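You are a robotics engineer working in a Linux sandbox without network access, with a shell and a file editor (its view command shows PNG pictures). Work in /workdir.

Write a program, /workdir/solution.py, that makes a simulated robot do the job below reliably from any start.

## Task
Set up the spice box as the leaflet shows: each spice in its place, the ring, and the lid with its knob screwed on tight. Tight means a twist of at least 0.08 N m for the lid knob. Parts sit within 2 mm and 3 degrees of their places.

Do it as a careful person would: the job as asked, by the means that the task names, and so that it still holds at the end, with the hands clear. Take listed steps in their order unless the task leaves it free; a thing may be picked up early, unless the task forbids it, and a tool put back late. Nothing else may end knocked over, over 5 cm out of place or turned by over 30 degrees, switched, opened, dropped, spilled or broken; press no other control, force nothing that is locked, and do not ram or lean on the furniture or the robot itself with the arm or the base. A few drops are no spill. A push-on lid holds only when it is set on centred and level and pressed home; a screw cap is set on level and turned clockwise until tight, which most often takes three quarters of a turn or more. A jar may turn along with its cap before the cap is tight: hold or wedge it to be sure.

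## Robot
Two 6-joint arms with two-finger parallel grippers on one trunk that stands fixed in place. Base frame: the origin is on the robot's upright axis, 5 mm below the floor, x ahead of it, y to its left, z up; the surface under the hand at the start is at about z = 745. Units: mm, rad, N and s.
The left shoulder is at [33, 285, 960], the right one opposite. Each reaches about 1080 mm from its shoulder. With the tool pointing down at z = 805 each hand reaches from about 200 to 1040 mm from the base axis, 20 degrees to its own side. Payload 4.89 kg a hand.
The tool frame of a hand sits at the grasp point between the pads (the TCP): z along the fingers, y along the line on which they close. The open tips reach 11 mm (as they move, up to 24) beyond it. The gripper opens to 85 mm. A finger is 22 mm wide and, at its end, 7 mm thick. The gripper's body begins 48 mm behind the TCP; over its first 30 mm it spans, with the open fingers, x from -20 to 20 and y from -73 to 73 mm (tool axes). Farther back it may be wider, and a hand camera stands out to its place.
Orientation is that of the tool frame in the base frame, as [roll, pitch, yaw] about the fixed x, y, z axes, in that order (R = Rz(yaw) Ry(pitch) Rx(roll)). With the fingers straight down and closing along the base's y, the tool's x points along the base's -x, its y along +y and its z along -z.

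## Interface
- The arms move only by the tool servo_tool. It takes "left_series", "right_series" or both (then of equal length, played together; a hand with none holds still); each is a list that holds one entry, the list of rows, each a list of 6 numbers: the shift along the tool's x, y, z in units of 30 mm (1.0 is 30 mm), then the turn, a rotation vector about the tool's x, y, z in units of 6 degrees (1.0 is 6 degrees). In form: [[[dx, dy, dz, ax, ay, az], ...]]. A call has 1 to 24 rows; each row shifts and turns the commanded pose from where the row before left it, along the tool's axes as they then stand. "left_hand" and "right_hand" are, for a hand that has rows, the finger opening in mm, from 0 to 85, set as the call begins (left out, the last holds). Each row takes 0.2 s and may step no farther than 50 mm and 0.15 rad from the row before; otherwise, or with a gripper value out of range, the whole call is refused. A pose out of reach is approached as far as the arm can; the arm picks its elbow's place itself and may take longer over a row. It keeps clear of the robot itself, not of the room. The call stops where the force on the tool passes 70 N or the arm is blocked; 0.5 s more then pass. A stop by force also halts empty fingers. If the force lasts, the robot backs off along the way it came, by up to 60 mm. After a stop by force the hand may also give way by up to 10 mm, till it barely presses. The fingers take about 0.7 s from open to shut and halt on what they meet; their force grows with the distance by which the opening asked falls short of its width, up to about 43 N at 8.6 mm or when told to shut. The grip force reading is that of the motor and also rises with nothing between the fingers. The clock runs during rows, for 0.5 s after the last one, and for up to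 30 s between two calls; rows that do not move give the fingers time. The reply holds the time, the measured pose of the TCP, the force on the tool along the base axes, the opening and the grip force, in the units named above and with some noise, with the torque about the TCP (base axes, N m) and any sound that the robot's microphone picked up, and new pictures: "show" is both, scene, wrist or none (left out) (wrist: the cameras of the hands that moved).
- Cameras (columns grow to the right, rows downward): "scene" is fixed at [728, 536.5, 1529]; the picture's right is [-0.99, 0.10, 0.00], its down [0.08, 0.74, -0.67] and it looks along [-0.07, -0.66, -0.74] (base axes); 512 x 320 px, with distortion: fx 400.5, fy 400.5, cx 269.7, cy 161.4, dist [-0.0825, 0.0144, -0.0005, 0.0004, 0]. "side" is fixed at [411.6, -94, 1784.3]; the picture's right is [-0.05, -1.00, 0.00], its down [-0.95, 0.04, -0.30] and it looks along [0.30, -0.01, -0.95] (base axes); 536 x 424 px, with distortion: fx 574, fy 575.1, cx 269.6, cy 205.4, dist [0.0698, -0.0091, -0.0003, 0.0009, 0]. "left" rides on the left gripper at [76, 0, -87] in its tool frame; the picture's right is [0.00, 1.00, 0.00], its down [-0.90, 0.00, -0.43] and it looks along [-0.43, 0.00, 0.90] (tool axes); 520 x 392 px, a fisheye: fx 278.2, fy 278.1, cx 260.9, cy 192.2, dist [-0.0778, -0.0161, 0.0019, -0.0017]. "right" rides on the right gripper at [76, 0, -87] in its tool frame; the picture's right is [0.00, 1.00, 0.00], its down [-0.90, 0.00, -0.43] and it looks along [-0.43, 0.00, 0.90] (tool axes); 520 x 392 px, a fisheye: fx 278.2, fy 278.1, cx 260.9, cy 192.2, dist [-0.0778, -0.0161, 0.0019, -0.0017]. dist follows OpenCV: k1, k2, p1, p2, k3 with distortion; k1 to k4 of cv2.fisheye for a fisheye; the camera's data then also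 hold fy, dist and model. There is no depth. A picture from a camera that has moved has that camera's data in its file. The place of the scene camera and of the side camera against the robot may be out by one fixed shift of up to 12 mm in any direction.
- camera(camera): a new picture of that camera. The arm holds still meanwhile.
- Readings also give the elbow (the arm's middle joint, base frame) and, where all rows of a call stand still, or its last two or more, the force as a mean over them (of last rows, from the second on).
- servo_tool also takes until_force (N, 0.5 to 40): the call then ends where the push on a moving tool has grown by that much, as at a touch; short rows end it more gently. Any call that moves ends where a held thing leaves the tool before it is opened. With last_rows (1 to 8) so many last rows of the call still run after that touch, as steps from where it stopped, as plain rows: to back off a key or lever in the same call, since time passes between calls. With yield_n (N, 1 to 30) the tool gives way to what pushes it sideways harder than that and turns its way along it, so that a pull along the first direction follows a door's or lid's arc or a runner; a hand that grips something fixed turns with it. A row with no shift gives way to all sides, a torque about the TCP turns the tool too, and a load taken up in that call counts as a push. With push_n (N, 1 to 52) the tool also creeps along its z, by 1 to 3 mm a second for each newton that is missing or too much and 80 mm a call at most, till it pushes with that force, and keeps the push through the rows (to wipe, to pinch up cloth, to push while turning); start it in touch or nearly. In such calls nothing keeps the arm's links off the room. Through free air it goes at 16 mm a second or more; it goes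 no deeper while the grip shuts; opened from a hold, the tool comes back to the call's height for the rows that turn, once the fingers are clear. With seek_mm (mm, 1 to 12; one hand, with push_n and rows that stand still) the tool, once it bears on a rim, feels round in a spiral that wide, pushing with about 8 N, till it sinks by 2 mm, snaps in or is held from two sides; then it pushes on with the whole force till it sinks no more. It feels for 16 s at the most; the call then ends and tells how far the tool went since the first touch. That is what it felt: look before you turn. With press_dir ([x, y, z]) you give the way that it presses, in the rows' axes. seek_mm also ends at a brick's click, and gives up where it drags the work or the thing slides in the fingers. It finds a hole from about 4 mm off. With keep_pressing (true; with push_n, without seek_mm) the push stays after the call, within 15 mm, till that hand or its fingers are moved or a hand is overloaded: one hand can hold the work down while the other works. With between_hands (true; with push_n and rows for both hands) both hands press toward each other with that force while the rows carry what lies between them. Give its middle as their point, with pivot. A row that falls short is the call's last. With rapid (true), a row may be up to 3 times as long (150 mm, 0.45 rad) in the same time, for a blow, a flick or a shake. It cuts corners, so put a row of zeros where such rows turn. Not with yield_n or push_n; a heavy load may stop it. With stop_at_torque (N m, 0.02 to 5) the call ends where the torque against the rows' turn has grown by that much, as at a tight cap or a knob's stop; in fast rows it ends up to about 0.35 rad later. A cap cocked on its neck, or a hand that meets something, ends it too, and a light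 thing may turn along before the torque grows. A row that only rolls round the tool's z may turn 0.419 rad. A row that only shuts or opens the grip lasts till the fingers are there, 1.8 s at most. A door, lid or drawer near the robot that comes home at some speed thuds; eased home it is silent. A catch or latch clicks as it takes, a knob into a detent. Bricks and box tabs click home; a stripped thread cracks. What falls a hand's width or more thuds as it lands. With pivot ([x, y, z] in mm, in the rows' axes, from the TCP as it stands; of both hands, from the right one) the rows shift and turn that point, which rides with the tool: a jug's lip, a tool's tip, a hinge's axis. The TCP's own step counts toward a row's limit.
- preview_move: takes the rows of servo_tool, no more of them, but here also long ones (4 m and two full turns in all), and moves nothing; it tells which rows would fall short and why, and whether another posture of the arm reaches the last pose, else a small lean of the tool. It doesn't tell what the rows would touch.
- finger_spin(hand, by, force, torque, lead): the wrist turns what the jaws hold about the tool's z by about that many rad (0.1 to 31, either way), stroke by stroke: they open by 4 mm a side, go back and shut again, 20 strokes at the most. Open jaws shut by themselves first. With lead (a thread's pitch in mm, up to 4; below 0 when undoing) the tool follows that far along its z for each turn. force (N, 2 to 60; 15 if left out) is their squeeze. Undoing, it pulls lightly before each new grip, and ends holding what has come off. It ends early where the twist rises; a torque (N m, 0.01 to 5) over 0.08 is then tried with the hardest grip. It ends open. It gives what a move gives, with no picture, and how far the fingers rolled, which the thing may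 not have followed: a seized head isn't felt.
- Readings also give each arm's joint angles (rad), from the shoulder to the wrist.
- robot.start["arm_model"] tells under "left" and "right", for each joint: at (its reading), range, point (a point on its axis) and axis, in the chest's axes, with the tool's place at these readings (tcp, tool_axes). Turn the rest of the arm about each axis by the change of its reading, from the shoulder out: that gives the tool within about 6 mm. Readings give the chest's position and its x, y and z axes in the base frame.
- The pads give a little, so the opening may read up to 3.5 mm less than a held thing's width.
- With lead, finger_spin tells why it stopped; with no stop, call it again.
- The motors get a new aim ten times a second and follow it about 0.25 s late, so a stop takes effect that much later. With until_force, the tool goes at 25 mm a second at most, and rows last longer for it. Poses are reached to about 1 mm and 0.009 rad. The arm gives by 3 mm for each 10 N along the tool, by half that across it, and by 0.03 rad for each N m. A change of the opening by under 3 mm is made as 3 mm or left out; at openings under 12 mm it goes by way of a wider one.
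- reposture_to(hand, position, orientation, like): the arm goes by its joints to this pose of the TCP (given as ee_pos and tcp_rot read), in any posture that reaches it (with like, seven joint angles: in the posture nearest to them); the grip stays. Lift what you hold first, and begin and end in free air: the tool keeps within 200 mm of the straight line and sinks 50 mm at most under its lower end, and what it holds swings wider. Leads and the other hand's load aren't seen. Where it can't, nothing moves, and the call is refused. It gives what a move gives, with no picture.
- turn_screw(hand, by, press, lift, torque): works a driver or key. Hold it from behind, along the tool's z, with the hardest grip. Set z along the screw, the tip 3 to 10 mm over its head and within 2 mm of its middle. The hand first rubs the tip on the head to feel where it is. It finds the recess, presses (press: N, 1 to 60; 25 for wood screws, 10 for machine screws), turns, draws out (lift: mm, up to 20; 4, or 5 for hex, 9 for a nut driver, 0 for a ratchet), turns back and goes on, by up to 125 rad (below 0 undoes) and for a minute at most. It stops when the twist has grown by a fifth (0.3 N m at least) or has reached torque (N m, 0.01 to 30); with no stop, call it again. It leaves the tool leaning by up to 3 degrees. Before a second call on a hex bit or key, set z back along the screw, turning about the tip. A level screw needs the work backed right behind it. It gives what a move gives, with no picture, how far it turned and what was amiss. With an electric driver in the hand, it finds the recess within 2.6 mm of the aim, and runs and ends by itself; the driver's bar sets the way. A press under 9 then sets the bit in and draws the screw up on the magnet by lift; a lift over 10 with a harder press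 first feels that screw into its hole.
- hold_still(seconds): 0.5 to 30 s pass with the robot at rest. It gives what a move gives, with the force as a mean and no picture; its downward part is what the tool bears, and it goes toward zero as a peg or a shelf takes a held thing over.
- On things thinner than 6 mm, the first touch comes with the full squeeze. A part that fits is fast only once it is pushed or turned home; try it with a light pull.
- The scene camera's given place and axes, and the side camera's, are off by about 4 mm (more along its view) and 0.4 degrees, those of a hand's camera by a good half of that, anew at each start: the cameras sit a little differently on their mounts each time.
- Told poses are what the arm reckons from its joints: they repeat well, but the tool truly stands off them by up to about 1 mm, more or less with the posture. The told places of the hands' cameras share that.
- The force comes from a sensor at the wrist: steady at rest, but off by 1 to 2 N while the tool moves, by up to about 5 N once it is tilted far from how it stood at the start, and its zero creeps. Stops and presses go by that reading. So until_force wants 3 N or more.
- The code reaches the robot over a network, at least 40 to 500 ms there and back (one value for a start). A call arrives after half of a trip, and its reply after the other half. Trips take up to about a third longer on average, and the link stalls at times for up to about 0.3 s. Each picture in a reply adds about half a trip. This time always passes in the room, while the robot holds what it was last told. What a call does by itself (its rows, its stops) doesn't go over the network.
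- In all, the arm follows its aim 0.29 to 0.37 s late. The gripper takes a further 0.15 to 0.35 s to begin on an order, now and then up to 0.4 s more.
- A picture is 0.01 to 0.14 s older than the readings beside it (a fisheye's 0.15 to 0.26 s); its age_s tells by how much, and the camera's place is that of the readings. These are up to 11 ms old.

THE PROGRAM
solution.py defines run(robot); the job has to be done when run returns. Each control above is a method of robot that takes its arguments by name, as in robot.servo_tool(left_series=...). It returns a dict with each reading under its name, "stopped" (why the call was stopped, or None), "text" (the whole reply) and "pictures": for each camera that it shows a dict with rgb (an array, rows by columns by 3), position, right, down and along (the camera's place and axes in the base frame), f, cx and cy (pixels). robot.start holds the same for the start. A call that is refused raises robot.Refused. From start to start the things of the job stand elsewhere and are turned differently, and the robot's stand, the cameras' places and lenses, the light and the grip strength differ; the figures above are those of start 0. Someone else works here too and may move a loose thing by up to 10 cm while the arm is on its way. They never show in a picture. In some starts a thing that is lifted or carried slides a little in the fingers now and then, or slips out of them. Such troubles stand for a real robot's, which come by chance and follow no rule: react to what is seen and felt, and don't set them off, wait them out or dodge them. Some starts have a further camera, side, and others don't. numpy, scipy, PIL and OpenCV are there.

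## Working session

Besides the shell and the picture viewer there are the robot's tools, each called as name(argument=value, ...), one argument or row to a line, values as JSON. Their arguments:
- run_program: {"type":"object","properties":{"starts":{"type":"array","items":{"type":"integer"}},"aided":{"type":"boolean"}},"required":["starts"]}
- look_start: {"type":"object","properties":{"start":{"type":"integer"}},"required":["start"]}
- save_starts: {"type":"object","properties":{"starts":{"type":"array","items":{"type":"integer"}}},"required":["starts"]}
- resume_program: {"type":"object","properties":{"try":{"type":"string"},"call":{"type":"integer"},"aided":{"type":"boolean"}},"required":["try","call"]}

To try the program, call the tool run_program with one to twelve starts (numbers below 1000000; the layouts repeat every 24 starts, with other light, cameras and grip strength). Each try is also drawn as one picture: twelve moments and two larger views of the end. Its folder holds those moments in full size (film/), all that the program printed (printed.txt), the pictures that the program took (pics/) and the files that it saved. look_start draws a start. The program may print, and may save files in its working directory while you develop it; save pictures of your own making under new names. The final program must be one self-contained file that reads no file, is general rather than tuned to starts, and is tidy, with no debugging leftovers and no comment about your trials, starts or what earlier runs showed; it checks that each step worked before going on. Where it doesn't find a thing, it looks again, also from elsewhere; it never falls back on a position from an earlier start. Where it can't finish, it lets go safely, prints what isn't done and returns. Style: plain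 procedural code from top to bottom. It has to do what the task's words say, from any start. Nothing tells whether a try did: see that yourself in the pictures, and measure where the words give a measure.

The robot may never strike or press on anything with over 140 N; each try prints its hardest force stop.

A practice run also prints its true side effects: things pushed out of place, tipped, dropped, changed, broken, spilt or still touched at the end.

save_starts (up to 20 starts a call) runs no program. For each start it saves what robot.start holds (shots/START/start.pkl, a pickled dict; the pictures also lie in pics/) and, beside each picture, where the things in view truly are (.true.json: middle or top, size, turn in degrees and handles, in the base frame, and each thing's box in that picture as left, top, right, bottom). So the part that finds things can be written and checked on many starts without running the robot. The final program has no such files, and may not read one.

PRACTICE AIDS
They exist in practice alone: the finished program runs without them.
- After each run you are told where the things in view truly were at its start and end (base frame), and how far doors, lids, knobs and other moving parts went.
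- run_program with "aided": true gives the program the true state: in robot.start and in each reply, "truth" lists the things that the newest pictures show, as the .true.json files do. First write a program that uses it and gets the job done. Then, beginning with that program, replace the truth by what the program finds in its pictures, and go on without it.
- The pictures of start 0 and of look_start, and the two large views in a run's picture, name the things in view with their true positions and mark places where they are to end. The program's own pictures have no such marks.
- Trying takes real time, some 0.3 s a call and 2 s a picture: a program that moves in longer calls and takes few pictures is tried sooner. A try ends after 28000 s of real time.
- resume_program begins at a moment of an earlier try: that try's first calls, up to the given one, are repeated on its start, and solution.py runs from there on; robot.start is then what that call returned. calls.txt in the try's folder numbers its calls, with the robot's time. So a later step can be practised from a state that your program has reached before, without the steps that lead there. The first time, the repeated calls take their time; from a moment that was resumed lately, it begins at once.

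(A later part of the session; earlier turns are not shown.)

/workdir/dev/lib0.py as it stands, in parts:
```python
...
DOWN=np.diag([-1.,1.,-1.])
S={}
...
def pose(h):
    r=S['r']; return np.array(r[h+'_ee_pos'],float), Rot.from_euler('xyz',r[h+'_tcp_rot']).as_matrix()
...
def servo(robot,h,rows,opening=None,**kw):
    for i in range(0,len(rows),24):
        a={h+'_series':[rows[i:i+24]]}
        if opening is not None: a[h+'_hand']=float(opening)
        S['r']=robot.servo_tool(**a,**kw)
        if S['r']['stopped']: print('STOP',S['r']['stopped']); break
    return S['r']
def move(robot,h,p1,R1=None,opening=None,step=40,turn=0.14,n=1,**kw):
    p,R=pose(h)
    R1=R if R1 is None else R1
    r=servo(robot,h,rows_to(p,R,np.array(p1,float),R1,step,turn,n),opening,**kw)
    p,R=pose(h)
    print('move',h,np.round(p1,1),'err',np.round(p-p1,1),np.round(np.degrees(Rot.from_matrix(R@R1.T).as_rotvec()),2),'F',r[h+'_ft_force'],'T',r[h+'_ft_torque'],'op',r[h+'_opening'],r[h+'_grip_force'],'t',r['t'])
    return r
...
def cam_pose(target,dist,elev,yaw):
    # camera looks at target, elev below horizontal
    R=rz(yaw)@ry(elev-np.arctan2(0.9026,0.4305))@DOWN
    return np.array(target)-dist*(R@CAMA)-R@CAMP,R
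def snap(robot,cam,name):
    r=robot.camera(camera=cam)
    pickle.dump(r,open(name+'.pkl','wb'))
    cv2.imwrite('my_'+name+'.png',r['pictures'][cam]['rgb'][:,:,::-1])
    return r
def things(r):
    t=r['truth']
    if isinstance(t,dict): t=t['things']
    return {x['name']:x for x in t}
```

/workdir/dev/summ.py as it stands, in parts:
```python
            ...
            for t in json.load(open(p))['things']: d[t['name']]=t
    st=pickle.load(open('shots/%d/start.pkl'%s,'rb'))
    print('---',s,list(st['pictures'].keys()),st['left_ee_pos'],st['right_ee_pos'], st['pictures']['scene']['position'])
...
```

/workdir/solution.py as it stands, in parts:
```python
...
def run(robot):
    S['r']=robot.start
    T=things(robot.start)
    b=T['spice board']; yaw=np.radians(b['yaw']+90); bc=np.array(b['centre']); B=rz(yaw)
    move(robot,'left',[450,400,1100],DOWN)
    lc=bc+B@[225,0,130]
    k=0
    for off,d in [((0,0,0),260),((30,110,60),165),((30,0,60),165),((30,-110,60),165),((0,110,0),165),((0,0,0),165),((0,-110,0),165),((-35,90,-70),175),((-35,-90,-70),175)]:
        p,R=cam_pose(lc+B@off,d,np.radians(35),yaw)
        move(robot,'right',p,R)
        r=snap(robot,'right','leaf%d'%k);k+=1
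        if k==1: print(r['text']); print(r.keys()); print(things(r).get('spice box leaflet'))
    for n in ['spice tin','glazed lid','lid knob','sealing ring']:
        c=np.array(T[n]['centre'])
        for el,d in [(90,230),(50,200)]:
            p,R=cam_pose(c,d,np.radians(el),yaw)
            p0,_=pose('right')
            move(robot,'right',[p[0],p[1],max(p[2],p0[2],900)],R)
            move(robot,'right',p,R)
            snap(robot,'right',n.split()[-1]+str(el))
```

View /workdir/dev/a.png

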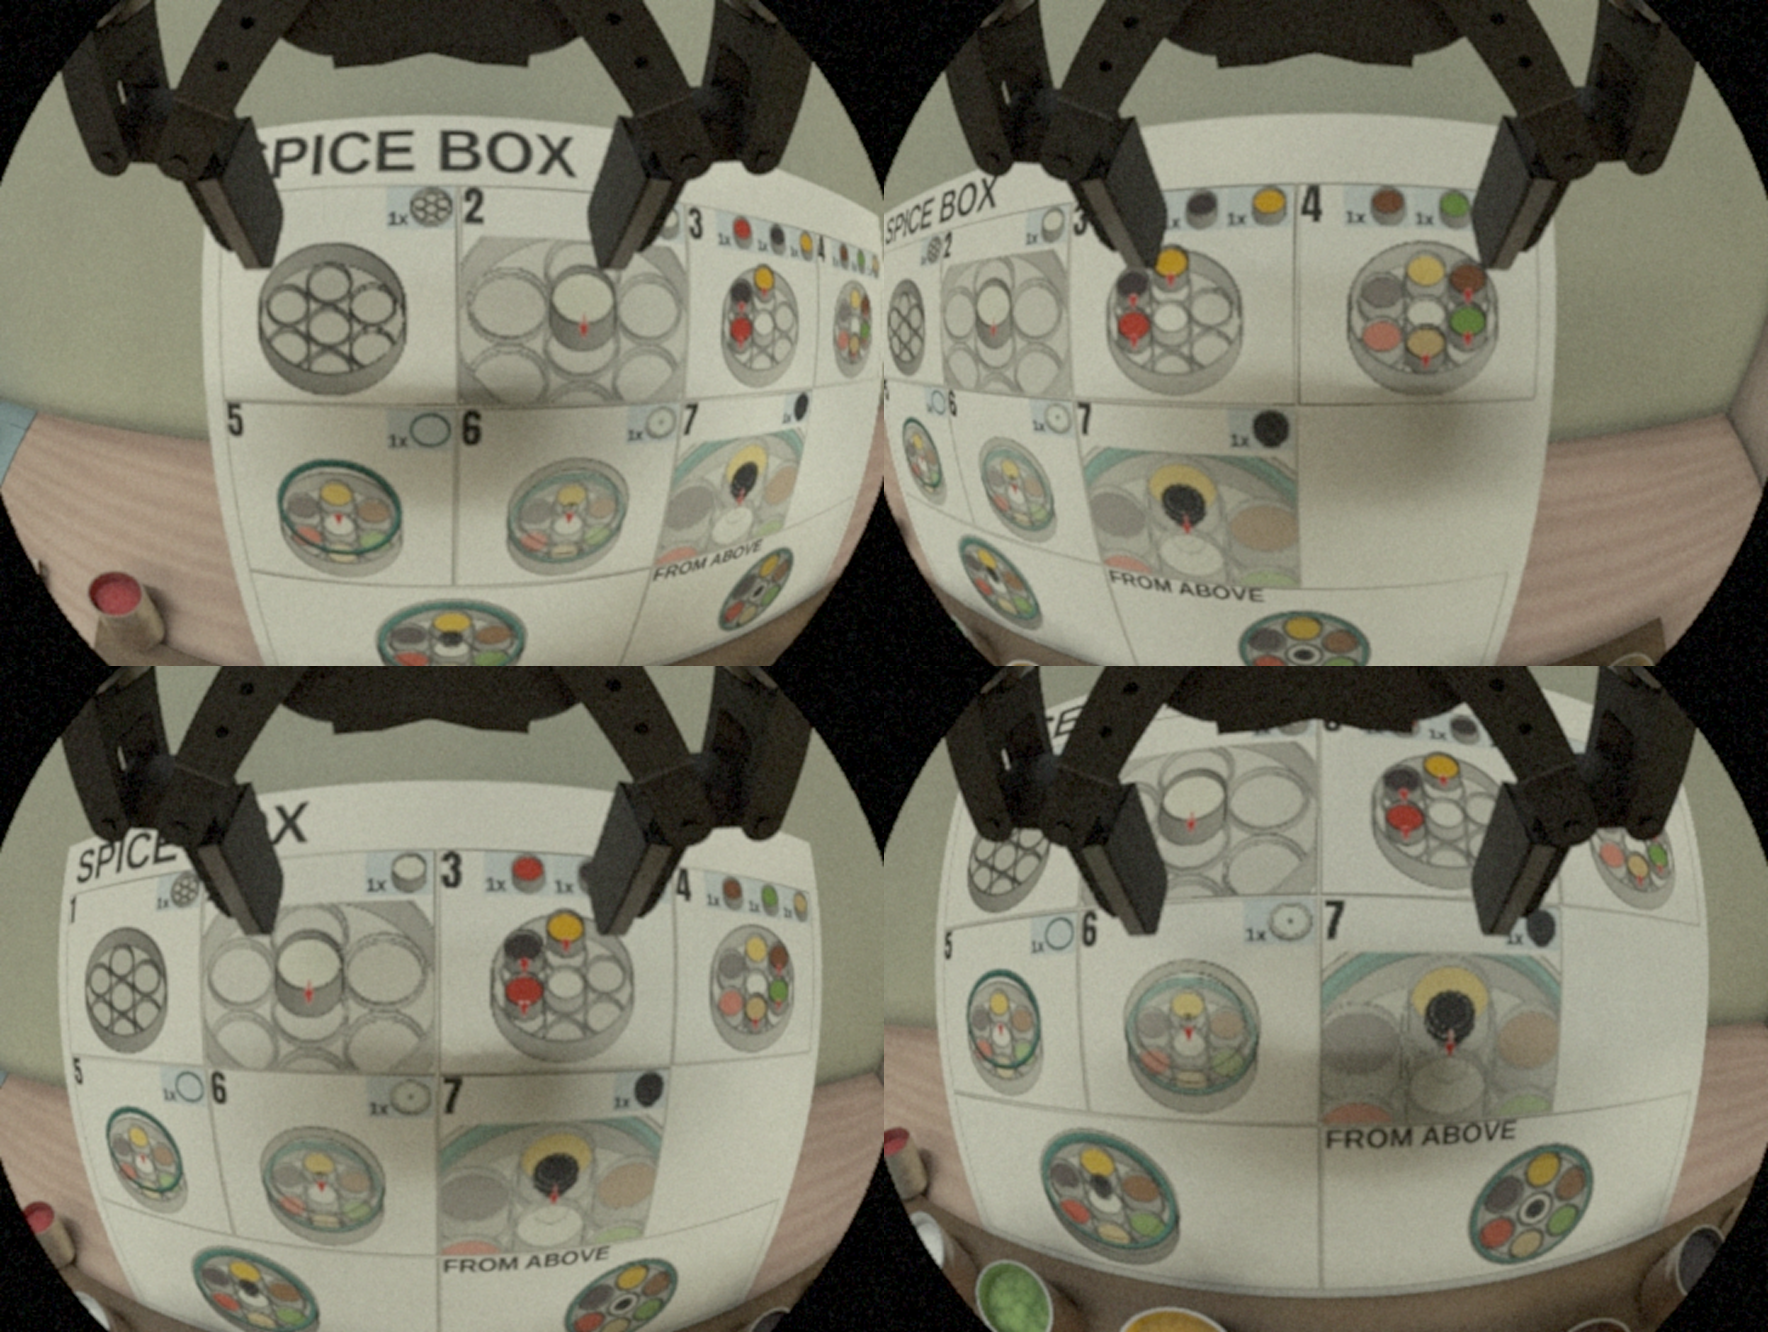

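View /workdir/dev/b.png

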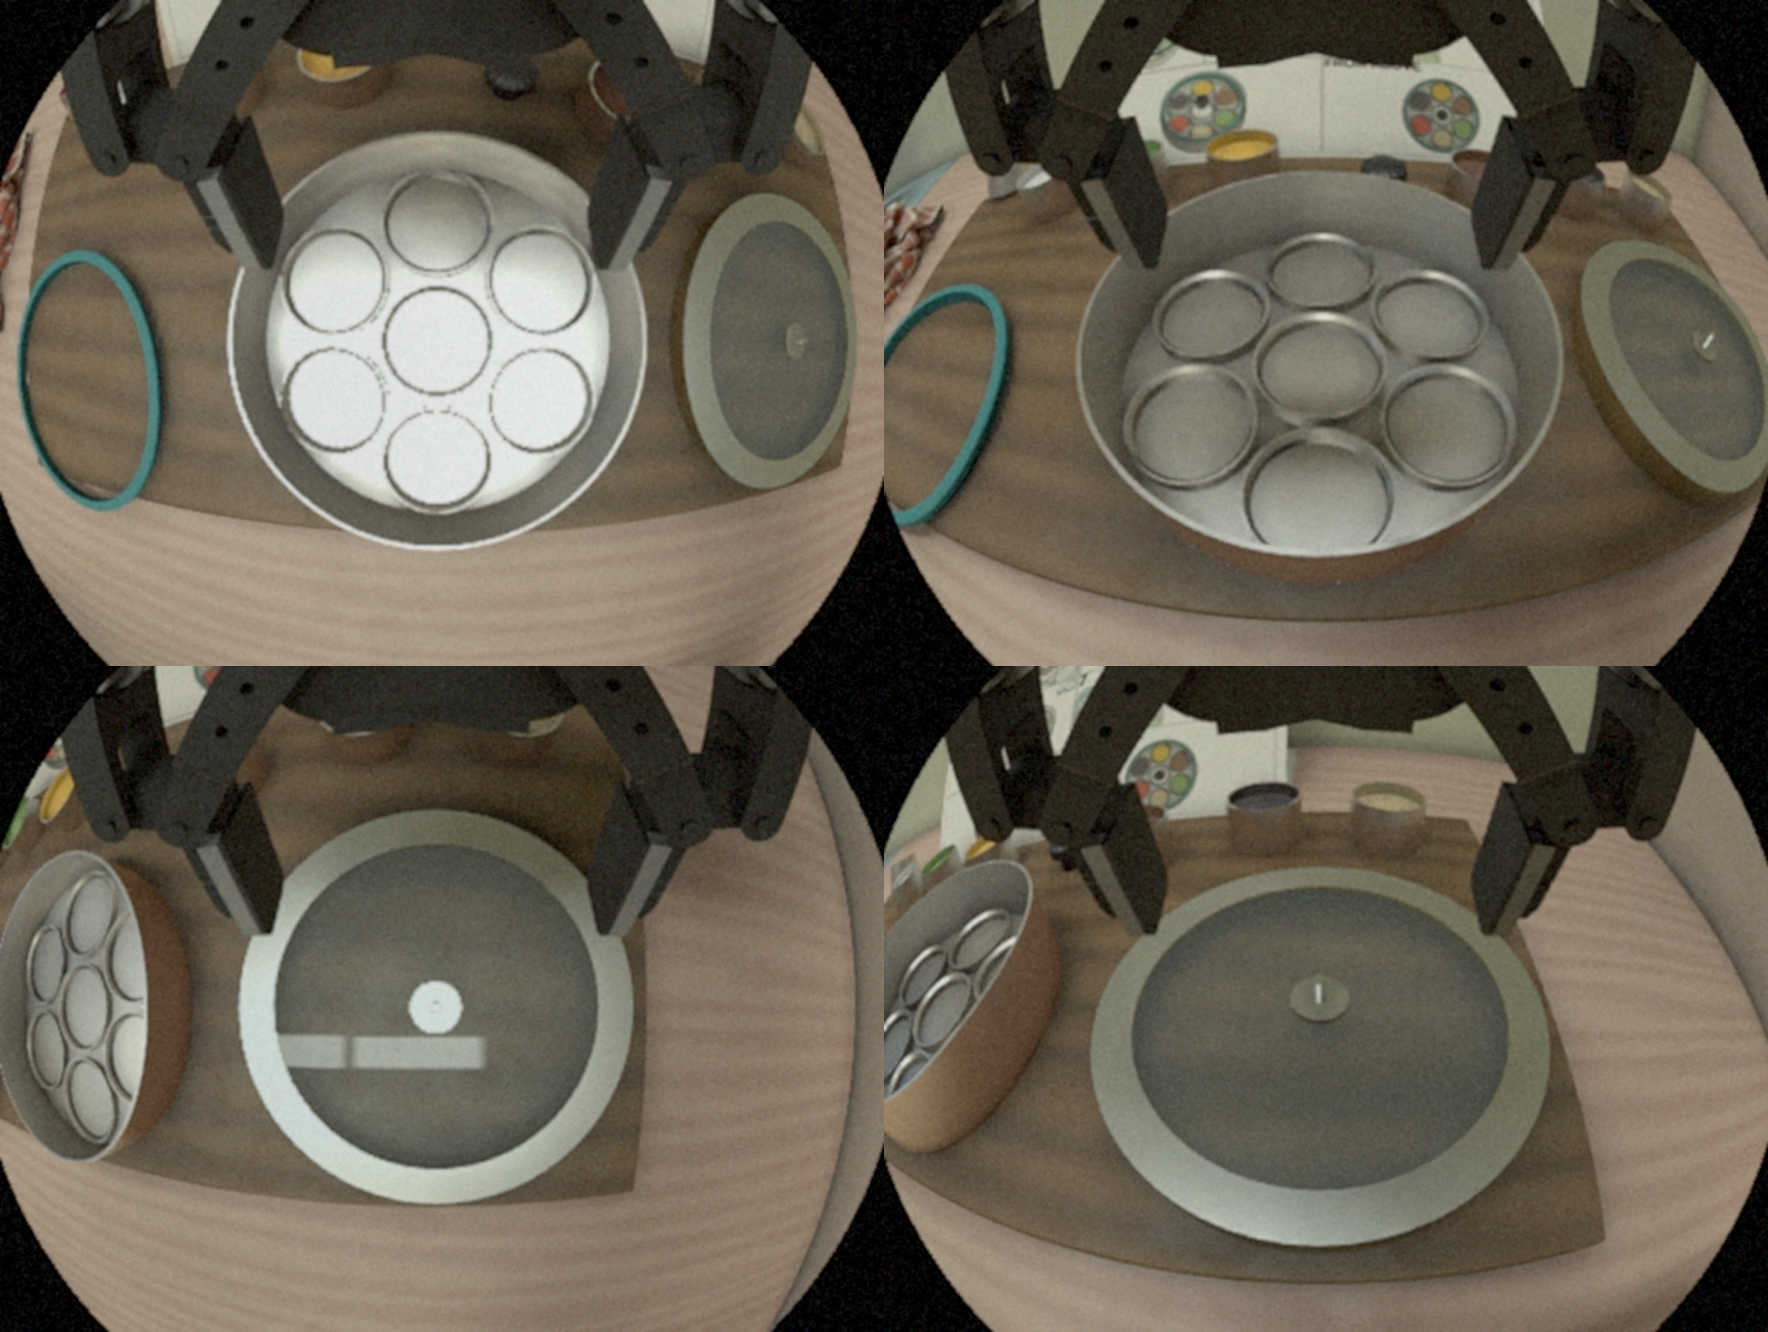

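View /workdir/dev/c.png

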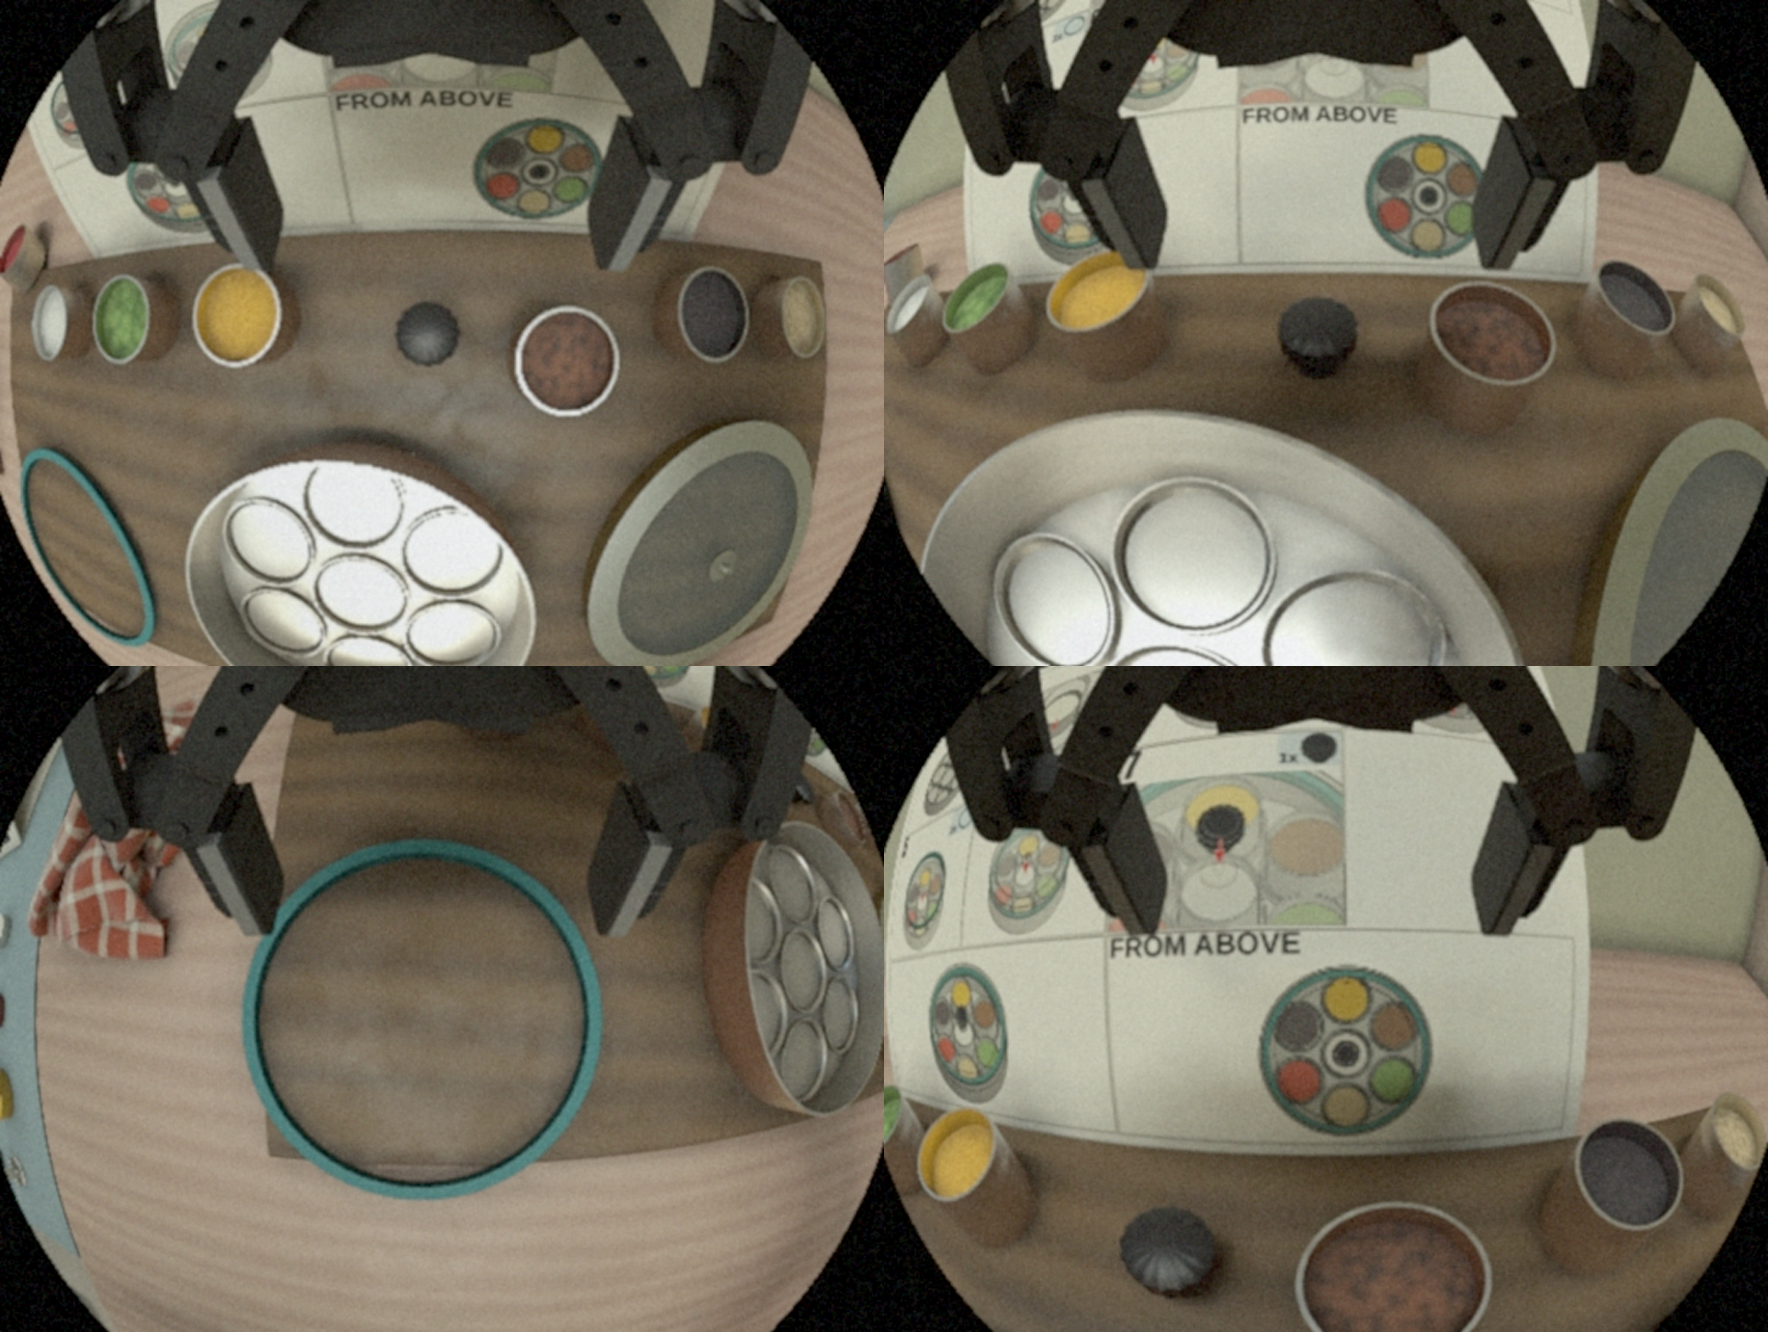

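```bash
cd /workdir; cat > dev/cam.py <<'E'
import numpy as np, cv2, pickle, json, os
from scipy.spatial.transform import Rotation as Rot
def axes(c): 
    M=np.array([c['right'],c['down'],c['along']],float).T
    u,_,v=np.linalg.svd(M); return u@v
def project(c,P):
    q=(np.asarray(P,float)-np.array(c['position']))@axes(c)
    k=c['dist']
    if c['model']=='fisheye':
        r=np.hypot(q[...,0],q[...,1])+1e-9; t=np.arctan2(r,q[...,2]); t2=t*t
        s=t*(1+t2*(k[0]+t2*(k[1]+t2*(k[2]+t2*k[3]))))/r
        x,y=q[...,0]*s,q[...,1]*s
    else:
        a,b=q[...,0]/q[...,2],q[...,1]/q[...,2]; r2=a*a+b*b
        s=1+r2*(k[0]+r2*(k[1]+r2*k[4]))
        x=a*s+2*k[2]*a*b+k[3]*(r2+2*a*a); y=b*s+k[2]*(r2+2*b*b)+2*k[3]*a*b
    return np.stack([c['f']*x+c['cx'],c['fy']*y+c['cy']],-1)
def rect(c,o,u,v,w,h,s=1.):
    a,b=np.meshgrid((np.arange(int(w*s))+.5)/s-w/2,(np.arange(int(h*s))+.5)/s-h/2)
    P=np.array(o)+a[...,None]*np.array(u)+b[...,None]*np.array(v)
    m=project(c,P).astype(np.float32)
    return cv2.remap(c['rgb'],m[...,0],m[...,1],cv2.INTER_CUBIC)
def truth(s):
    d={}
    for c in ['scene','right','left','side']:
        p='/workdir/shots/%d/pics/000_%s.true.json'%(s,c)
        if os.path.exists(p):
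            for t in json.load(open(p))['things']: d[t['name']]=t
    return d
def rz(a): return Rot.from_euler('z',a).as_matrix()
E
cat > dev/leafs.py <<'E'
import sys; sys.path.insert(0,'/workdir/dev')
from cam import *
out=[]
for s in range(24):
    T=truth(s); st=pickle.load(open('shots/%d/start.pkl'%s,'rb'))
    t=T['spice tin']; B=rz(np.radians(t['yaw']+90)); o=np.array(t['centre'])+B@[0,0,-36]
    a=np.radians(63)
    up=B@[np.cos(a),0,np.sin(a)]; foot=o+B@[218,0,0]
    row=[]
    for cam in ['side','scene']:
        im=rect(st['pictures'][cam],foot+up*60+B@[0,-100,0],B@[0,-1,0],-up,130,130,1.4)
        row.append(im[:,:,::-1].copy())
    im=np.hstack(row); cv2.putText(im,str(s),(3,20),0,.7,(255,0,255),2); out.append(im)
cv2.imwrite('dev/a.png',np.vstack([np.hstack(out[i*4:i*4+4]) for i in range(6)]))
E
python3 dev/leafs.py
cat dev/lib0.py > solution.py; cat >> solution.py <<'E'
def show(tag,h):
    r=S['r']; p,R=pose(h)
    print(tag,r['t'],p,np.round(np.degrees(Rot.from_matrix(R@DOWN.T).as_rotvec()),2),r[h+'_ft_force'],r[h+'_ft_torque'],r[h+'_opening'],r[h+'_grip_force'])
def run(robot):
    S['r']=robot.start
    T=things(robot.start)
    h='right'
    move(robot,h,[600,-300,950],DOWN); show('moved',h); print(S['r']['text'])
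    for i in range(2):
        S['r']=robot.hold_still(seconds=0.5); show('hold',h)
    for i in range(2):
        servo(robot,h,[[0]*6]); show('zero',h)
    for d in [(0.5,0,0),(0.5,0,0),(-0.5,0,0),(-0.5,0,0),(0,1,0),(0,1,0),(0,-1,0),(0,-1,0),(0,0,10),(0,0,10),(0,0,-10),(0,0,-10),(30,0,0),(-30,0,0),(30,0,0),(-30,0,0)]:
        servo(robot,h,[[d[0]/30,d[1]/30,d[2]/30,0,0,0]]); show(str(d),h)
        S['r']=robot.hold_still(seconds=0.5); show('   hold',h)
    for w in [60,57,55,54,52,30,10,6,0,85]:
        servo(robot,h,[[0]*6],w); show('open%d'%w,h)
    # ring by left hand
    c=np.array(T['sealing ring']['centre']); zb=T['sealing ring']['foot_top_z'][0]
    h='left'
    g=c+[0,93,0]; g[2]=zb+24.4+2
    move(robot,h,g+[0,0,60],DOWN,30)
    move(robot,h,g,DOWN,step=10)
    snap(robot,h,'ringpre')
    servo(robot,h,[[0]*6]*3,0); show('grip',h); print(S['r']['text'])
    S['r']=robot.hold_still(seconds=0.5); show('   hold',h)
    move(robot,h,g+[0,0,40],DOWN,step=10)
    S['r']=robot.hold_still(seconds=1); show('   hold',h)
    snap(robot,h,'ringheld')
    move(robot,h,[560,150,1050],DOWN)
    r=snap(robot,h,'ringheld2'); print(things(r)['sealing ring'])
    c=np.array(things(r)['sealing ring']['centre'])
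    for k,(el,d) in enumerate([(20,170),(0,170),(-20,190)]):
        p,R=cam_pose(c+[0,-95,0],d,np.radians(el),np.radians(60))
        move(robot,'right',p+[0,-100,0],R)
        move(robot,'right',p,R)
        snap(robot,'right','ringside%d'%k)
E
```

```text
(no output)
```

View /workdir/dev/a.png

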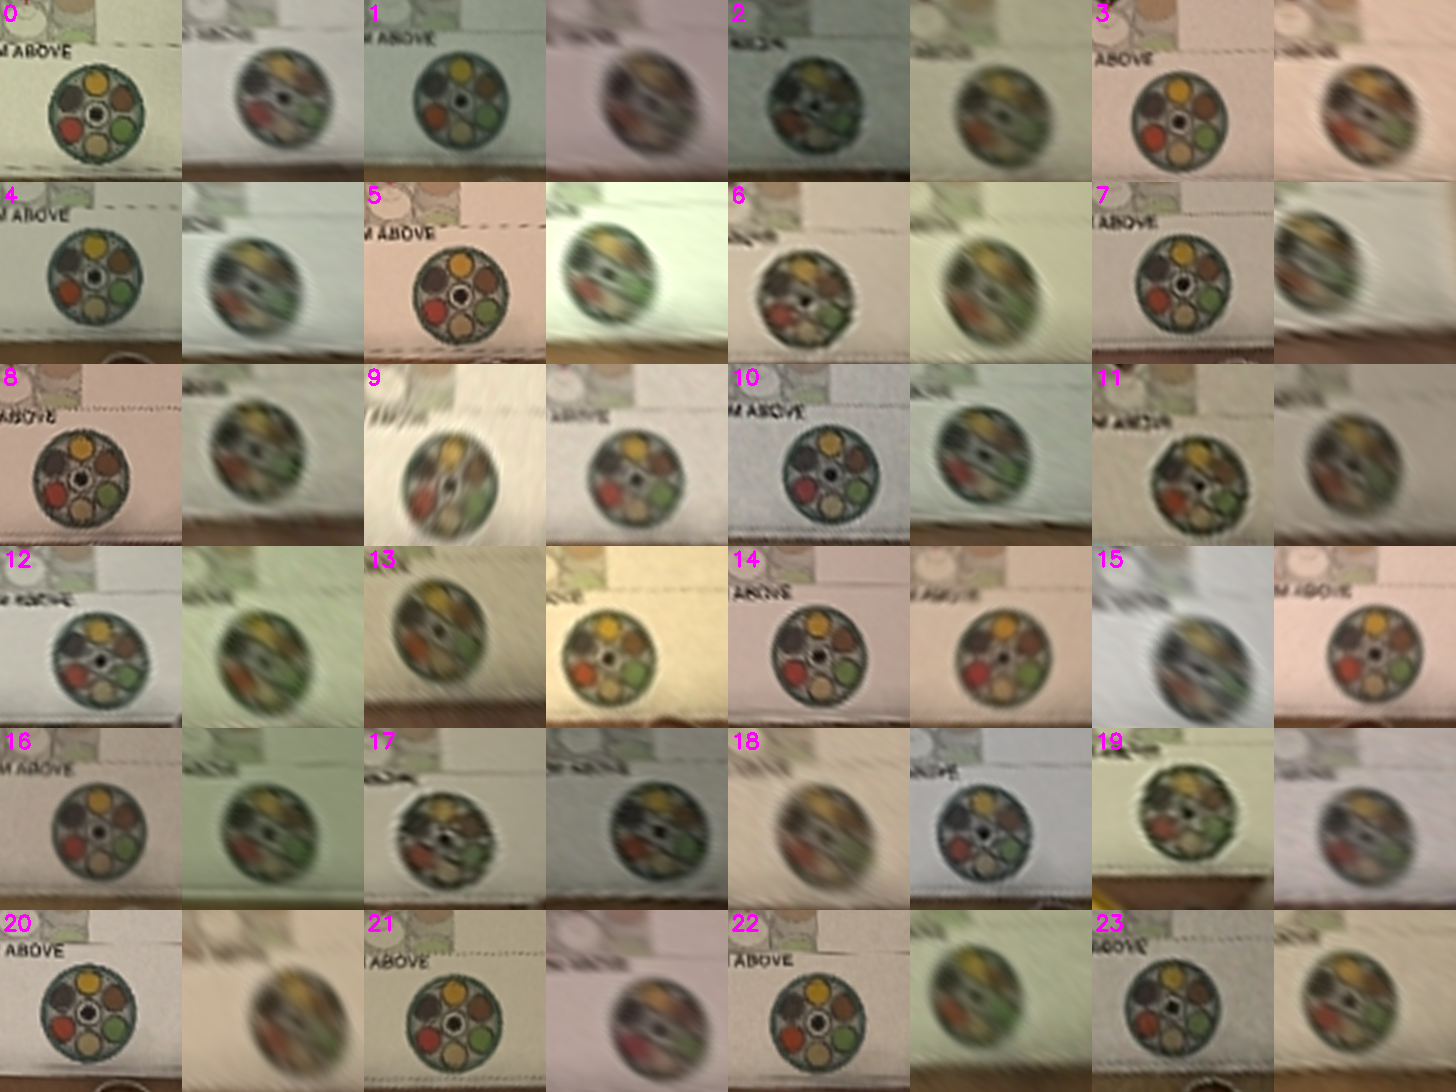

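run_program(
  starts=[3],
  aided=true,
)

```text
start 3: the program ran to its end; ended at 80 s after 66 calls; force stops 0; side effects: spice seal is still touched; picture: runs/005_start3/film.png
truly, at the start (base frame, mm): spice tin middle [660.0, -141.0, 773.0], turned -97.0 degrees; salt cup middle [854.0, 62.0, 766.0], turned 83.0 degrees; turmeric cup middle [833.0, -107.0, 766.0], turned 83.0 degrees; mustard cup middle [801.0, -360.0, 766.0], turned 83.0 degrees; chilli cup middle [925.0, 148.0, 763.0], turned 175.0 degrees; coriander cup middle [791.0, -444.0, 766.0], turned 83.0 degrees; cardamom cup middle [843.0, -22.0, 766.0], turned 83.0 degrees; clove cup middle [788.0, -268.0, 766.0], turned -4.0 degrees; sealing ring middle [662.0, 131.0, 753.0], turned 1.0 degrees; glazed lid middle [631.0, -379.0, 763.0], turned 83.0 degrees; lid knob middle [811.0, -203.0, 760.0], turned -100.0 degrees; spice board middle [712.0, -147.0, 742.0], turned -97.0 degrees; spice box leaflet middle [971.0, -179.0, 869.0], turned -97.0 degrees; napkin middle [818.0, 332.0, 762.0], its own corners [[936.0, 276.0, 737.0], [818.0, 320.0, 737.0], [747.0, 285.0, 737.0], [857.0, 430.0, 739.0]], 20% lying open
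truly, at the end (base frame, mm): spice tin middle [660.0, -141.0, 773.0], turned -97.0 degrees; salt cup middle [854.0, 62.0, 766.0], turned 83.0 degrees; turmeric cup middle [833.0, -107.0, 766.0], turned 83.0 degrees; mustard cup middle [801.0, -360.0, 766.0], turned 83.0 degrees; chilli cup middle [925.0, 148.0, 763.0], turned 175.0 degrees; coriander cup middle [791.0, -444.0, 766.0], turned 83.0 degrees; cardamom cup middle [843.0, -22.0, 766.0], turned 83.0 degrees; clove cup middle [788.0, -268.0, 766.0], turned -4.0 degrees; sealing ring middle [558.0, 57.0, 1027.0], turned 1.0 degrees; glazed lid middle [631.0, -379.0, 763.0], turned 83.0 degrees; lid knob middle [811.0, -203.0, 760.0], turned -100.0 degrees; spice board middle [712.0, -147.0, 742.0], turned -97.0 degrees; napkin middle [818.0, 332.0, 762.0], its own corners [[936.0, 276.0, 737.0], [818.0, 320.0, 737.0], [747.0, 285.0, 737.0], [857.0, 430.0, 739.0]], 20% lying open
F [-0.1, -0.5, 0.5] T [0.07, -0.02, 0.0] op 30.3 0.0 t 56.7
move left [662.  224.  773.4] err [ 0.7 -0.3 -0.3] [0.09 0.   0.03] F [0.3, -0.5, 0.7] T [0.06, 0.05, 0.01] op 30.3 0.0 t 58.7
grip 60.7 [662.6 223.8 773.1] [ 0.09 -0.   -0.09] [-0.2, -0.6, 0.6] [0.03, 0.02, -0.05] 8.5 27.7
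t: 60.7
left_ee_pos: [662.6, 223.8, 773.1]
left_tcp_rot: [3.14, 0.0, 3.14]
left_ft_force: [-0.2, -0.6, 0.6]
left_mean force: [0.0, -0.54, 0.52]
left_ft_torque: [0.03, 0.02, -0.05]
left_opening: 8.5
left_grip_force: 27.7
left_joint angles: [0.103, 0.635, 0.0, 1.758, 2.393, 1.573, 0.101]
left_elbow: [309.9, 386.8, 1302.0]
right_ee_pos: [600.1, -299.9, 949.6]
right_tcp_rot: [-3.14, 0.002, -3.138]
right_ft_force: [0.0, -0.7, -0.3]
right_mean force: [-0.09, -0.5, -0.46]
right_ft_torque: [0.1, 0.0, -0.01]
right_opening: 85.3
right_grip_force: 0.1
right_joint angles: [-0.026, 0.215, 0.0, 1.845, 2.059, 1.573, -0.028]
right_elbow: [150.1, -415.1, 1375.0]
left joints allow a turn about the tool's z of: [3.142, -2.967]
chest position: [-0.1, 0.1, 960.1]
chest axes: [[1.0, 0.0, 0.0], [0.0, 1.0, 0.0], [0.0, 0.0, 1.0]]
   hold 61.9 [662.6 223.8 773.1] [-0.02  0.   -0.09] [-0.2, -0.4, 0.5] [0.02, 0.01, -0.06] 8.5 27.0
move left [662.  224.  813.4] err [ 0.4 -0.3  0.5] [-0.21  0.11  0.03] F [0.1, -0.3, -0.7] T [0.09, 0.02, -0.02] op 8.5 27.9 t 63.6
   hold 65.3 [662.4 223.7 813.8] [-0.21  0.11  0.03] [0.2, -0.1, -0.7] [0.07, 0.02, -0.02] 8.5 27.5
move left [ 560  150 1050] err [-1.1  0.  -1.2] [ 0.09 -0.11 -0.02] F [0.2, 0.4, -0.7] T [-0.02, 0.03, 0.0] op 8.5 27.5 t 67.7
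{'name': 'sealing ring', 'centre': [558.0, 56.0, 1028.0], 'size': [196.0, 196.0, 12.0], 'yaw': 1.0, 'tilt': 1, 'foot_top_z': [1020.0, 1035.0]}
move right [ 535.7 -177.6 1077.4] err [ 0.3 -0.   1.3] [-0.07 -0.27 -0.47] F [0.7, -1.2, 2.1] T [-0.11, 0.2, 0.07] op 85.3 0.0 t 70.7
move right [ 535.7  -77.6 1077.4] err [-0.   0.7 -0.7] [0.09 0.35 0.02] F [1.0, -1.3, 2.6] T [-0.15, 0.23, 0.09] op 85.3 0.0 t 72.1
move right [ 528.6 -189.9 1059.1] err [ 0.3 -0.4  0.7] [ 0.06 -0.28 -0.02] F [0.8, -0.7, 3.1] T [-0.4, 0.28, 0.1] op 85.3 0.1 t 73.7
move right [ 528.6  -89.9 1059.1] err [ 0.5 -0.8 -0.6] [0.22 0.23 0.33] F [0.9, -1.5, 3.1] T [-0.37, 0.28, 0.17] op 85.3 0.0 t 76.0
move right [ 515.7 -212.3 1030.3] err [-1.5  0.1  0.5] [-0.32 -0.26 -0.16] F [0.6, -0.7, 3.9] T [-0.52, 0.3, 0.06] op 85.3 0.0 t 77.8
move right [ 515.7 -112.3 1030.3] err [0.5 0.1 0.6] [-0.04  0.14 -0.12] F [0.4, -2.0, 3.5] T [-0.51, 0.25, 0.15] op 85.3 0.0 t 80.0
```

```bash
cd /workdir/runs/005_start3; sed -n 1,72p printed.txt | cut -c1-150; cat > /workdir/dev/v.py <<'E'
import cv2,numpy as np,sys
# usage: v.py out scale cols files...
out,s,cols=sys.argv[1],float(sys.argv[2]),int(sys.argv[3])
ims=[]
for f in sys.argv[4:]:
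    im=cv2.imread(f)
    if im.shape[:2]==(392,520): im=im[::-1,::-1]
    im=(255*(im/255.)**0.75).astype(np.uint8)
    im=cv2.resize(im,None,fx=s,fy=s,interpolation=cv2.INTER_CUBIC)
    cv2.putText(im,f.split('/')[-1][:-4],(4,16),0,.55,(0,255,255),1)
    ims.append(im)
H=max(i.shape[0] for i in ims);W=max(i.shape[1] for i in ims)
ims=[np.pad(i,((0,H-i.shape[0]),(0,W-i.shape[1]),(0,0))) for i in ims]
while len(ims)%cols: ims.append(ims[0]*0)
cv2.imwrite('/workdir/dev/'+out+'.png',np.vstack([np.hstack(ims[i:i+cols]) for i in range(0,len(ims),cols)]))
E
python3 /workdir/dev/v.py a 1.5 2 my_ringheld.png my_ringside*.png
```

```text
move right [ 600 -300  950] err [-0.3  0.6  0. ] [-0.21 -0.11  0.21] F [0.4, -0.2, 0.3] T [0.04, 0.05, 0.01] op 85.3 0.0 t 1.3
moved 1.3 [ 599.7 -299.4  950. ] [-0.21 -0.11  0.21] [0.4, -0.2, 0.3] [0.04, 0.05, 0.01] 85.3 0.0
t: 1.3
left_ee_pos: [540.0, 150.4, 1012.7]
left_tcp_rot: [3.142, 0.0, -3.141]
left_ft_force: [0.0, -0.1, 0.0]
left_ft_torque: [0.01, -0.01, 0.0]
left_opening: 85.3
left_grip_force: 0.0
left_joint angles: [0.265, 0.148, 0.0, 1.749, 1.897, 1.571, 0.267]
left_elbow: [118.9, 397.0, 1379.9]
right_ee_pos: [599.7, -299.4, 950.0]
right_tcp_rot: [-3.138, 0.002, -3.138]
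right_ft_force: [0.4, -0.2, 0.3]
right_ft_torque: [0.04, 0.05, 0.01]
right_opening: 85.3
right_grip_force: 0.0
right_joint angles: [-0.024, 0.213, 0.0, 1.845, 2.061, 1.574, -0.026]
right_elbow: [149.9, -415.0, 1375.0]
right joints allow a turn about the tool's z of: [2.967, -2.967]
chest position: [-0.1, 0.1, 960.1]
chest axes: [[1.0, 0.0, 0.0], [0.0, 1.0, 0.0], [0.0, 0.0, 1.0]]
hold 2.5 [ 600.  -299.8  950.1] [-0.09 -0.11  0.21] [0.6, -0.3, 0.3] [0.05, 0.08, 0.01] 85.3 0.0
hold 3.7 [ 600.  -299.8  950.2] [-0.09 -0.11  0.21] [0.7, -0.3, 0.2] [0.05, 0.08, 0.02] 85.3 0.1
zero 4.6 [ 600.  -299.8  950.2] [-0.09 -0.11  0.21] [0.5, -0.2, 0.2] [0.04, 0.06, 0.02] 85.3 0.0
zero 5.6 [ 600.  -299.8  950.1] [-0.09 -0.11  0.21] [0.4, -0.1, 0.3] [0.02, 0.03, 0.02] 85.3 0.0
(0.5, 0, 0) 6.6 [ 599.2 -299.7  950. ] [-0.09 -0.11  0.21] [0.6, 0.0, -0.1] [-0.01, 0.07, 0.01] 85.3 0.0
   hold 7.7 [ 599.2 -299.8  949.9] [-0.09 -0.11  0.21] [0.5, -0.4, 0.1] [0.06, 0.06, 0.0] 85.3 0.0
(0.5, 0, 0) 8.7 [ 599.2 -299.8  949.9] [-0.09 -0.11  0.21] [0.6, -0.3, 0.0] [0.04, 0.07, 0.01] 85.3 0.1
   hold 9.9 [ 599.2 -299.8  949.9] [-0.09 -0.11  0.21] [0.5, -0.3, 0.1] [0.03, 0.06, 0.0] 85.3 0.0
(-0.5, 0, 0) 10.9 [ 599.2 -299.8  949.9] [-0.09 -0.11  0.21] [0.3, -0.2, 0.1] [0.03, 0.03, 0.01] 85.3 0.1
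   hold 12.1 [ 599.2 -299.8  949.9] [-0.09 -0.11  0.21] [0.5, -0.1, 0.0] [0.02, 0.06, 0.01] 85.3 0.0
(-0.5, 0, 0) 13.0 [ 600.2 -299.9  950. ] [-0.09 -0.    0.21] [0.6, -0.5, -0.3] [0.08, 0.09, 0.0] 85.3 0.0
   hold 14.2 [ 600.2 -299.9  950.1] [-0.09 -0.11  0.21] [0.4, -0.2, -0.4] [0.04, 0.06, 0.0] 85.3 0.1
(0, 1, 0) 15.2 [ 600.4 -299.3  950.2] [-0.09 -0.    0.21] [0.4, -0.3, -0.3] [0.04, 0.06, -0.02] 85.3 0.0
   hold 16.3 [ 600.4 -299.3  950.3] [-0.09 -0.11  0.21] [0.6, -0.5, -0.2] [0.07, 0.08, -0.02] 85.3 0.0
(0, 1, 0) 17.3 [ 599.9 -297.5  950.2] [-0.09 -0.11  0.21] [0.5, -0.6, 0.0] [0.08, 0.05, -0.01] 85.3 0.1
   hold 18.5 [ 599.9 -297.5  950.1] [-0.09 -0.11  0.21] [0.3, -0.6, -0.2] [0.09, 0.03, -0.01] 85.3 0.0
(0, -1, 0) 19.4 [ 599.5 -298.7  950.2] [-0.09 -0.11  0.21] [0.6, -0.3, 0.1] [0.05, 0.07, -0.01] 85.3 0.0
   hold 20.8 [ 599.5 -298.7  950.1] [-0.09 -0.11  0.21] [0.5, -0.1, 0.0] [0.02, 0.07, -0.01] 85.3 0.1
(0, -1, 0) 21.7 [ 600.1 -300.   950. ] [-0.09 -0.11  0.21] [-0.1, 0.3, -0.1] [-0.03, -0.02, 0.0] 85.3 0.2
   hold 22.9 [ 600.1 -300.   950. ] [-0.09 -0.11  0.21] [-0.2, 0.1, -0.3] [0.0, -0.02, 0.01] 85.3 0.1
(0, 0, 10) 23.9 [ 600.  -299.8  939.9] [-0.09 -0.11  0.21] [0.5, 0.7, 0.0] [-0.08, 0.04, 0.03] 85.3 0.0
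   hold 25.1 [ 599.8 -299.8  940. ] [-0.09 -0.11  0.21] [0.5, 0.6, 0.1] [-0.07, 0.04, 0.03] 85.3 0.0
(0, 0, 10) 26.0 [ 599.8 -300.   929.8] [-0.09 -0.    0.21] [-0.1, 0.1, -0.1] [0.0, -0.01, 0.02] 85.3 0.1
   hold 27.2 [ 599.9 -300.   930.1] [-0.09 -0.11  0.21] [0.2, -0.1, 0.0] [0.04, 0.03, 0.01] 85.3 0.0
(0, 0, -10) 28.1 [ 599.6 -300.   939.8] [-0.09 -0.11  0.21] [0.4, -0.4, -0.9] [0.09, 0.04, -0.02] 85.3 0.0
   hold 29.3 [ 599.7 -299.9  939.9] [-0.09 -0.11  0.21] [0.3, -0.3, -0.6] [0.07, 0.02, -0.02] 85.3 0.0
(0, 0, -10) 30.3 [ 599.8 -299.8  950.3] [-0.09 -0.11  0.21] [0.6, -0.4, -0.7] [0.06, 0.1, -0.01] 85.3 0.0
   hold 31.4 [ 599.8 -299.8  950.2] [-0.09 -0.11  0.21] [0.4, -0.5, -0.3] [0.08, 0.08, -0.01] 85.3 0.0
(30, 0, 0) 32.4 [ 570.2 -300.1  950.3] [-0.09 -0.17  0.21] [0.4, -0.3, -0.4] [0.05, 0.08, -0.01] 85.3 0.2
   hold 33.6 [ 570.3 -299.9  950.3] [-0.09 -0.11  0.21] [0.2, 0.1, -0.2] [0.0, 0.03, 0.0] 85.3 0.1
(-30, 0, 0) 34.6 [ 600.1 -299.6  949.6] [-0.09  0.11  0.15] [-0.6, -0.1, 0.1] [0.02, -0.08, 0.0] 85.3 0.1
   hold 35.7 [ 600.1 -299.7  949.6] [-0.09 -0.11  0.15] [-0.1, -0.2, 0.0] [0.03, -0.01, 0.01] 85.3 0.0
(30, 0, 0) 36.7 [ 570.2 -300.2  950.1] [-0.09 -0.17  0.15] [0.3, -0.2, 0.1] [0.02, 0.02, -0.02] 85.3 0.0
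   hold 37.9 [ 570.  -299.7  950. ] [-0.09 -0.11  0.15] [0.7, -0.5, -0.1] [0.08, 0.1, 0.0] 85.3 0.2
(-30, 0, 0) 38.8 [ 600.  -299.5  949.8] [-0.09  0.11  0.21] [-0.5, -0.5, 0.1] [0.06, -0.1, -0.03] 85.3 0.1
   hold 40.0 [ 600.1 -299.9  949.6] [-0.09 -0.11  0.21] [0.1, 0.2, 0.3] [-0.04, 0.01, -0.02] 85.3 0.1
open60 41.6 [ 600.1 -299.9  949.6] [-0.09 -0.11  0.21] [0.0, 0.2, 0.1] [-0.05, 0.0, -0.02] 59.8 0.1
open57 43.2 [ 600.1 -299.9  949.6] [-0.09 -0.11  0.21] [0.0, 0.0, 0.1] [-0.02, -0.01, -0.02] 57.1 0.1
open55 44.8 [ 600.1 -299.9  949.6] [-0.09 -0.11  0.21] [-0.1, 0.1, 0.0] [-0.03, -0.02, -0.01] 54.1 0.1
open54 45.7 [ 600.1 -299.9  949.6] [-0.09 -0.11  0.21] [0.1, 0.1, 0.1] [-0.03, 0.01, -0.02] 54.1 0.2
open52 47.3 [ 600.1 -299.9  949.6] [-0.09 -0.11  0.21] [0.0, 0.0, 0.1] [-0.01, -0.01, -0.02] 51.3 0.0
open30 48.7 [ 600.1 -299.9  949.6] [-0.09 -0.11  0.21] [0.0, 0.0, 0.0] [-0.02, -0.01, -0.02] 29.9 0.0
open10 50.0 [ 600.1 -299.9  949.6] [-0.09 -0.11  0.21] [0.3, -0.3, 0.1] [0.02, 0.03, -0.02] 9.9 0.1
open6 51.8 [ 600.1 -299.9  949.6] [-0.09 -0.11  0.21] [0.2, -0.1, 0.2] [0.0, 0.03, -0.02] 6.5 0.1
open0 53.0 [ 600.1 -299.9  949.6] [-0.09 -0.11  0.21] [0.0, 0.1, -0.2] [-0.03, 0.0, -0.03] 0.0 22.9
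open85 54.8 [ 600.1 -299.9  949.6] [-0.09 -0.11  0.21] [0.0, -0.2, 0.3] [0.01, -0.01, -0.02] 85.3 0.0
move left [662.  224.  833.4] err [-0.3  0.  -0.2] [0.09 0.11 0.03] F [-0.1, -0.5, 0.5] T [0.07, -0.02, 0.0] op 30.3 0.0 t 56.7
move left [662.  224.  773.4] err [ 0.7 -0.3 -0.3] [0.09 0.   0.03] F [0.3, -0.5, 0.7] T [0.06, 0.05, 0.01] op 30.3 0.0 t 58.7
grip 60.7 [662.6 223.8 773.1] [ 0.09 -0.   -0.09] [-0.2, -0.6, 0.6] [0.03, 0.02, -0.05] 8.5 27.7
t: 60.7
```

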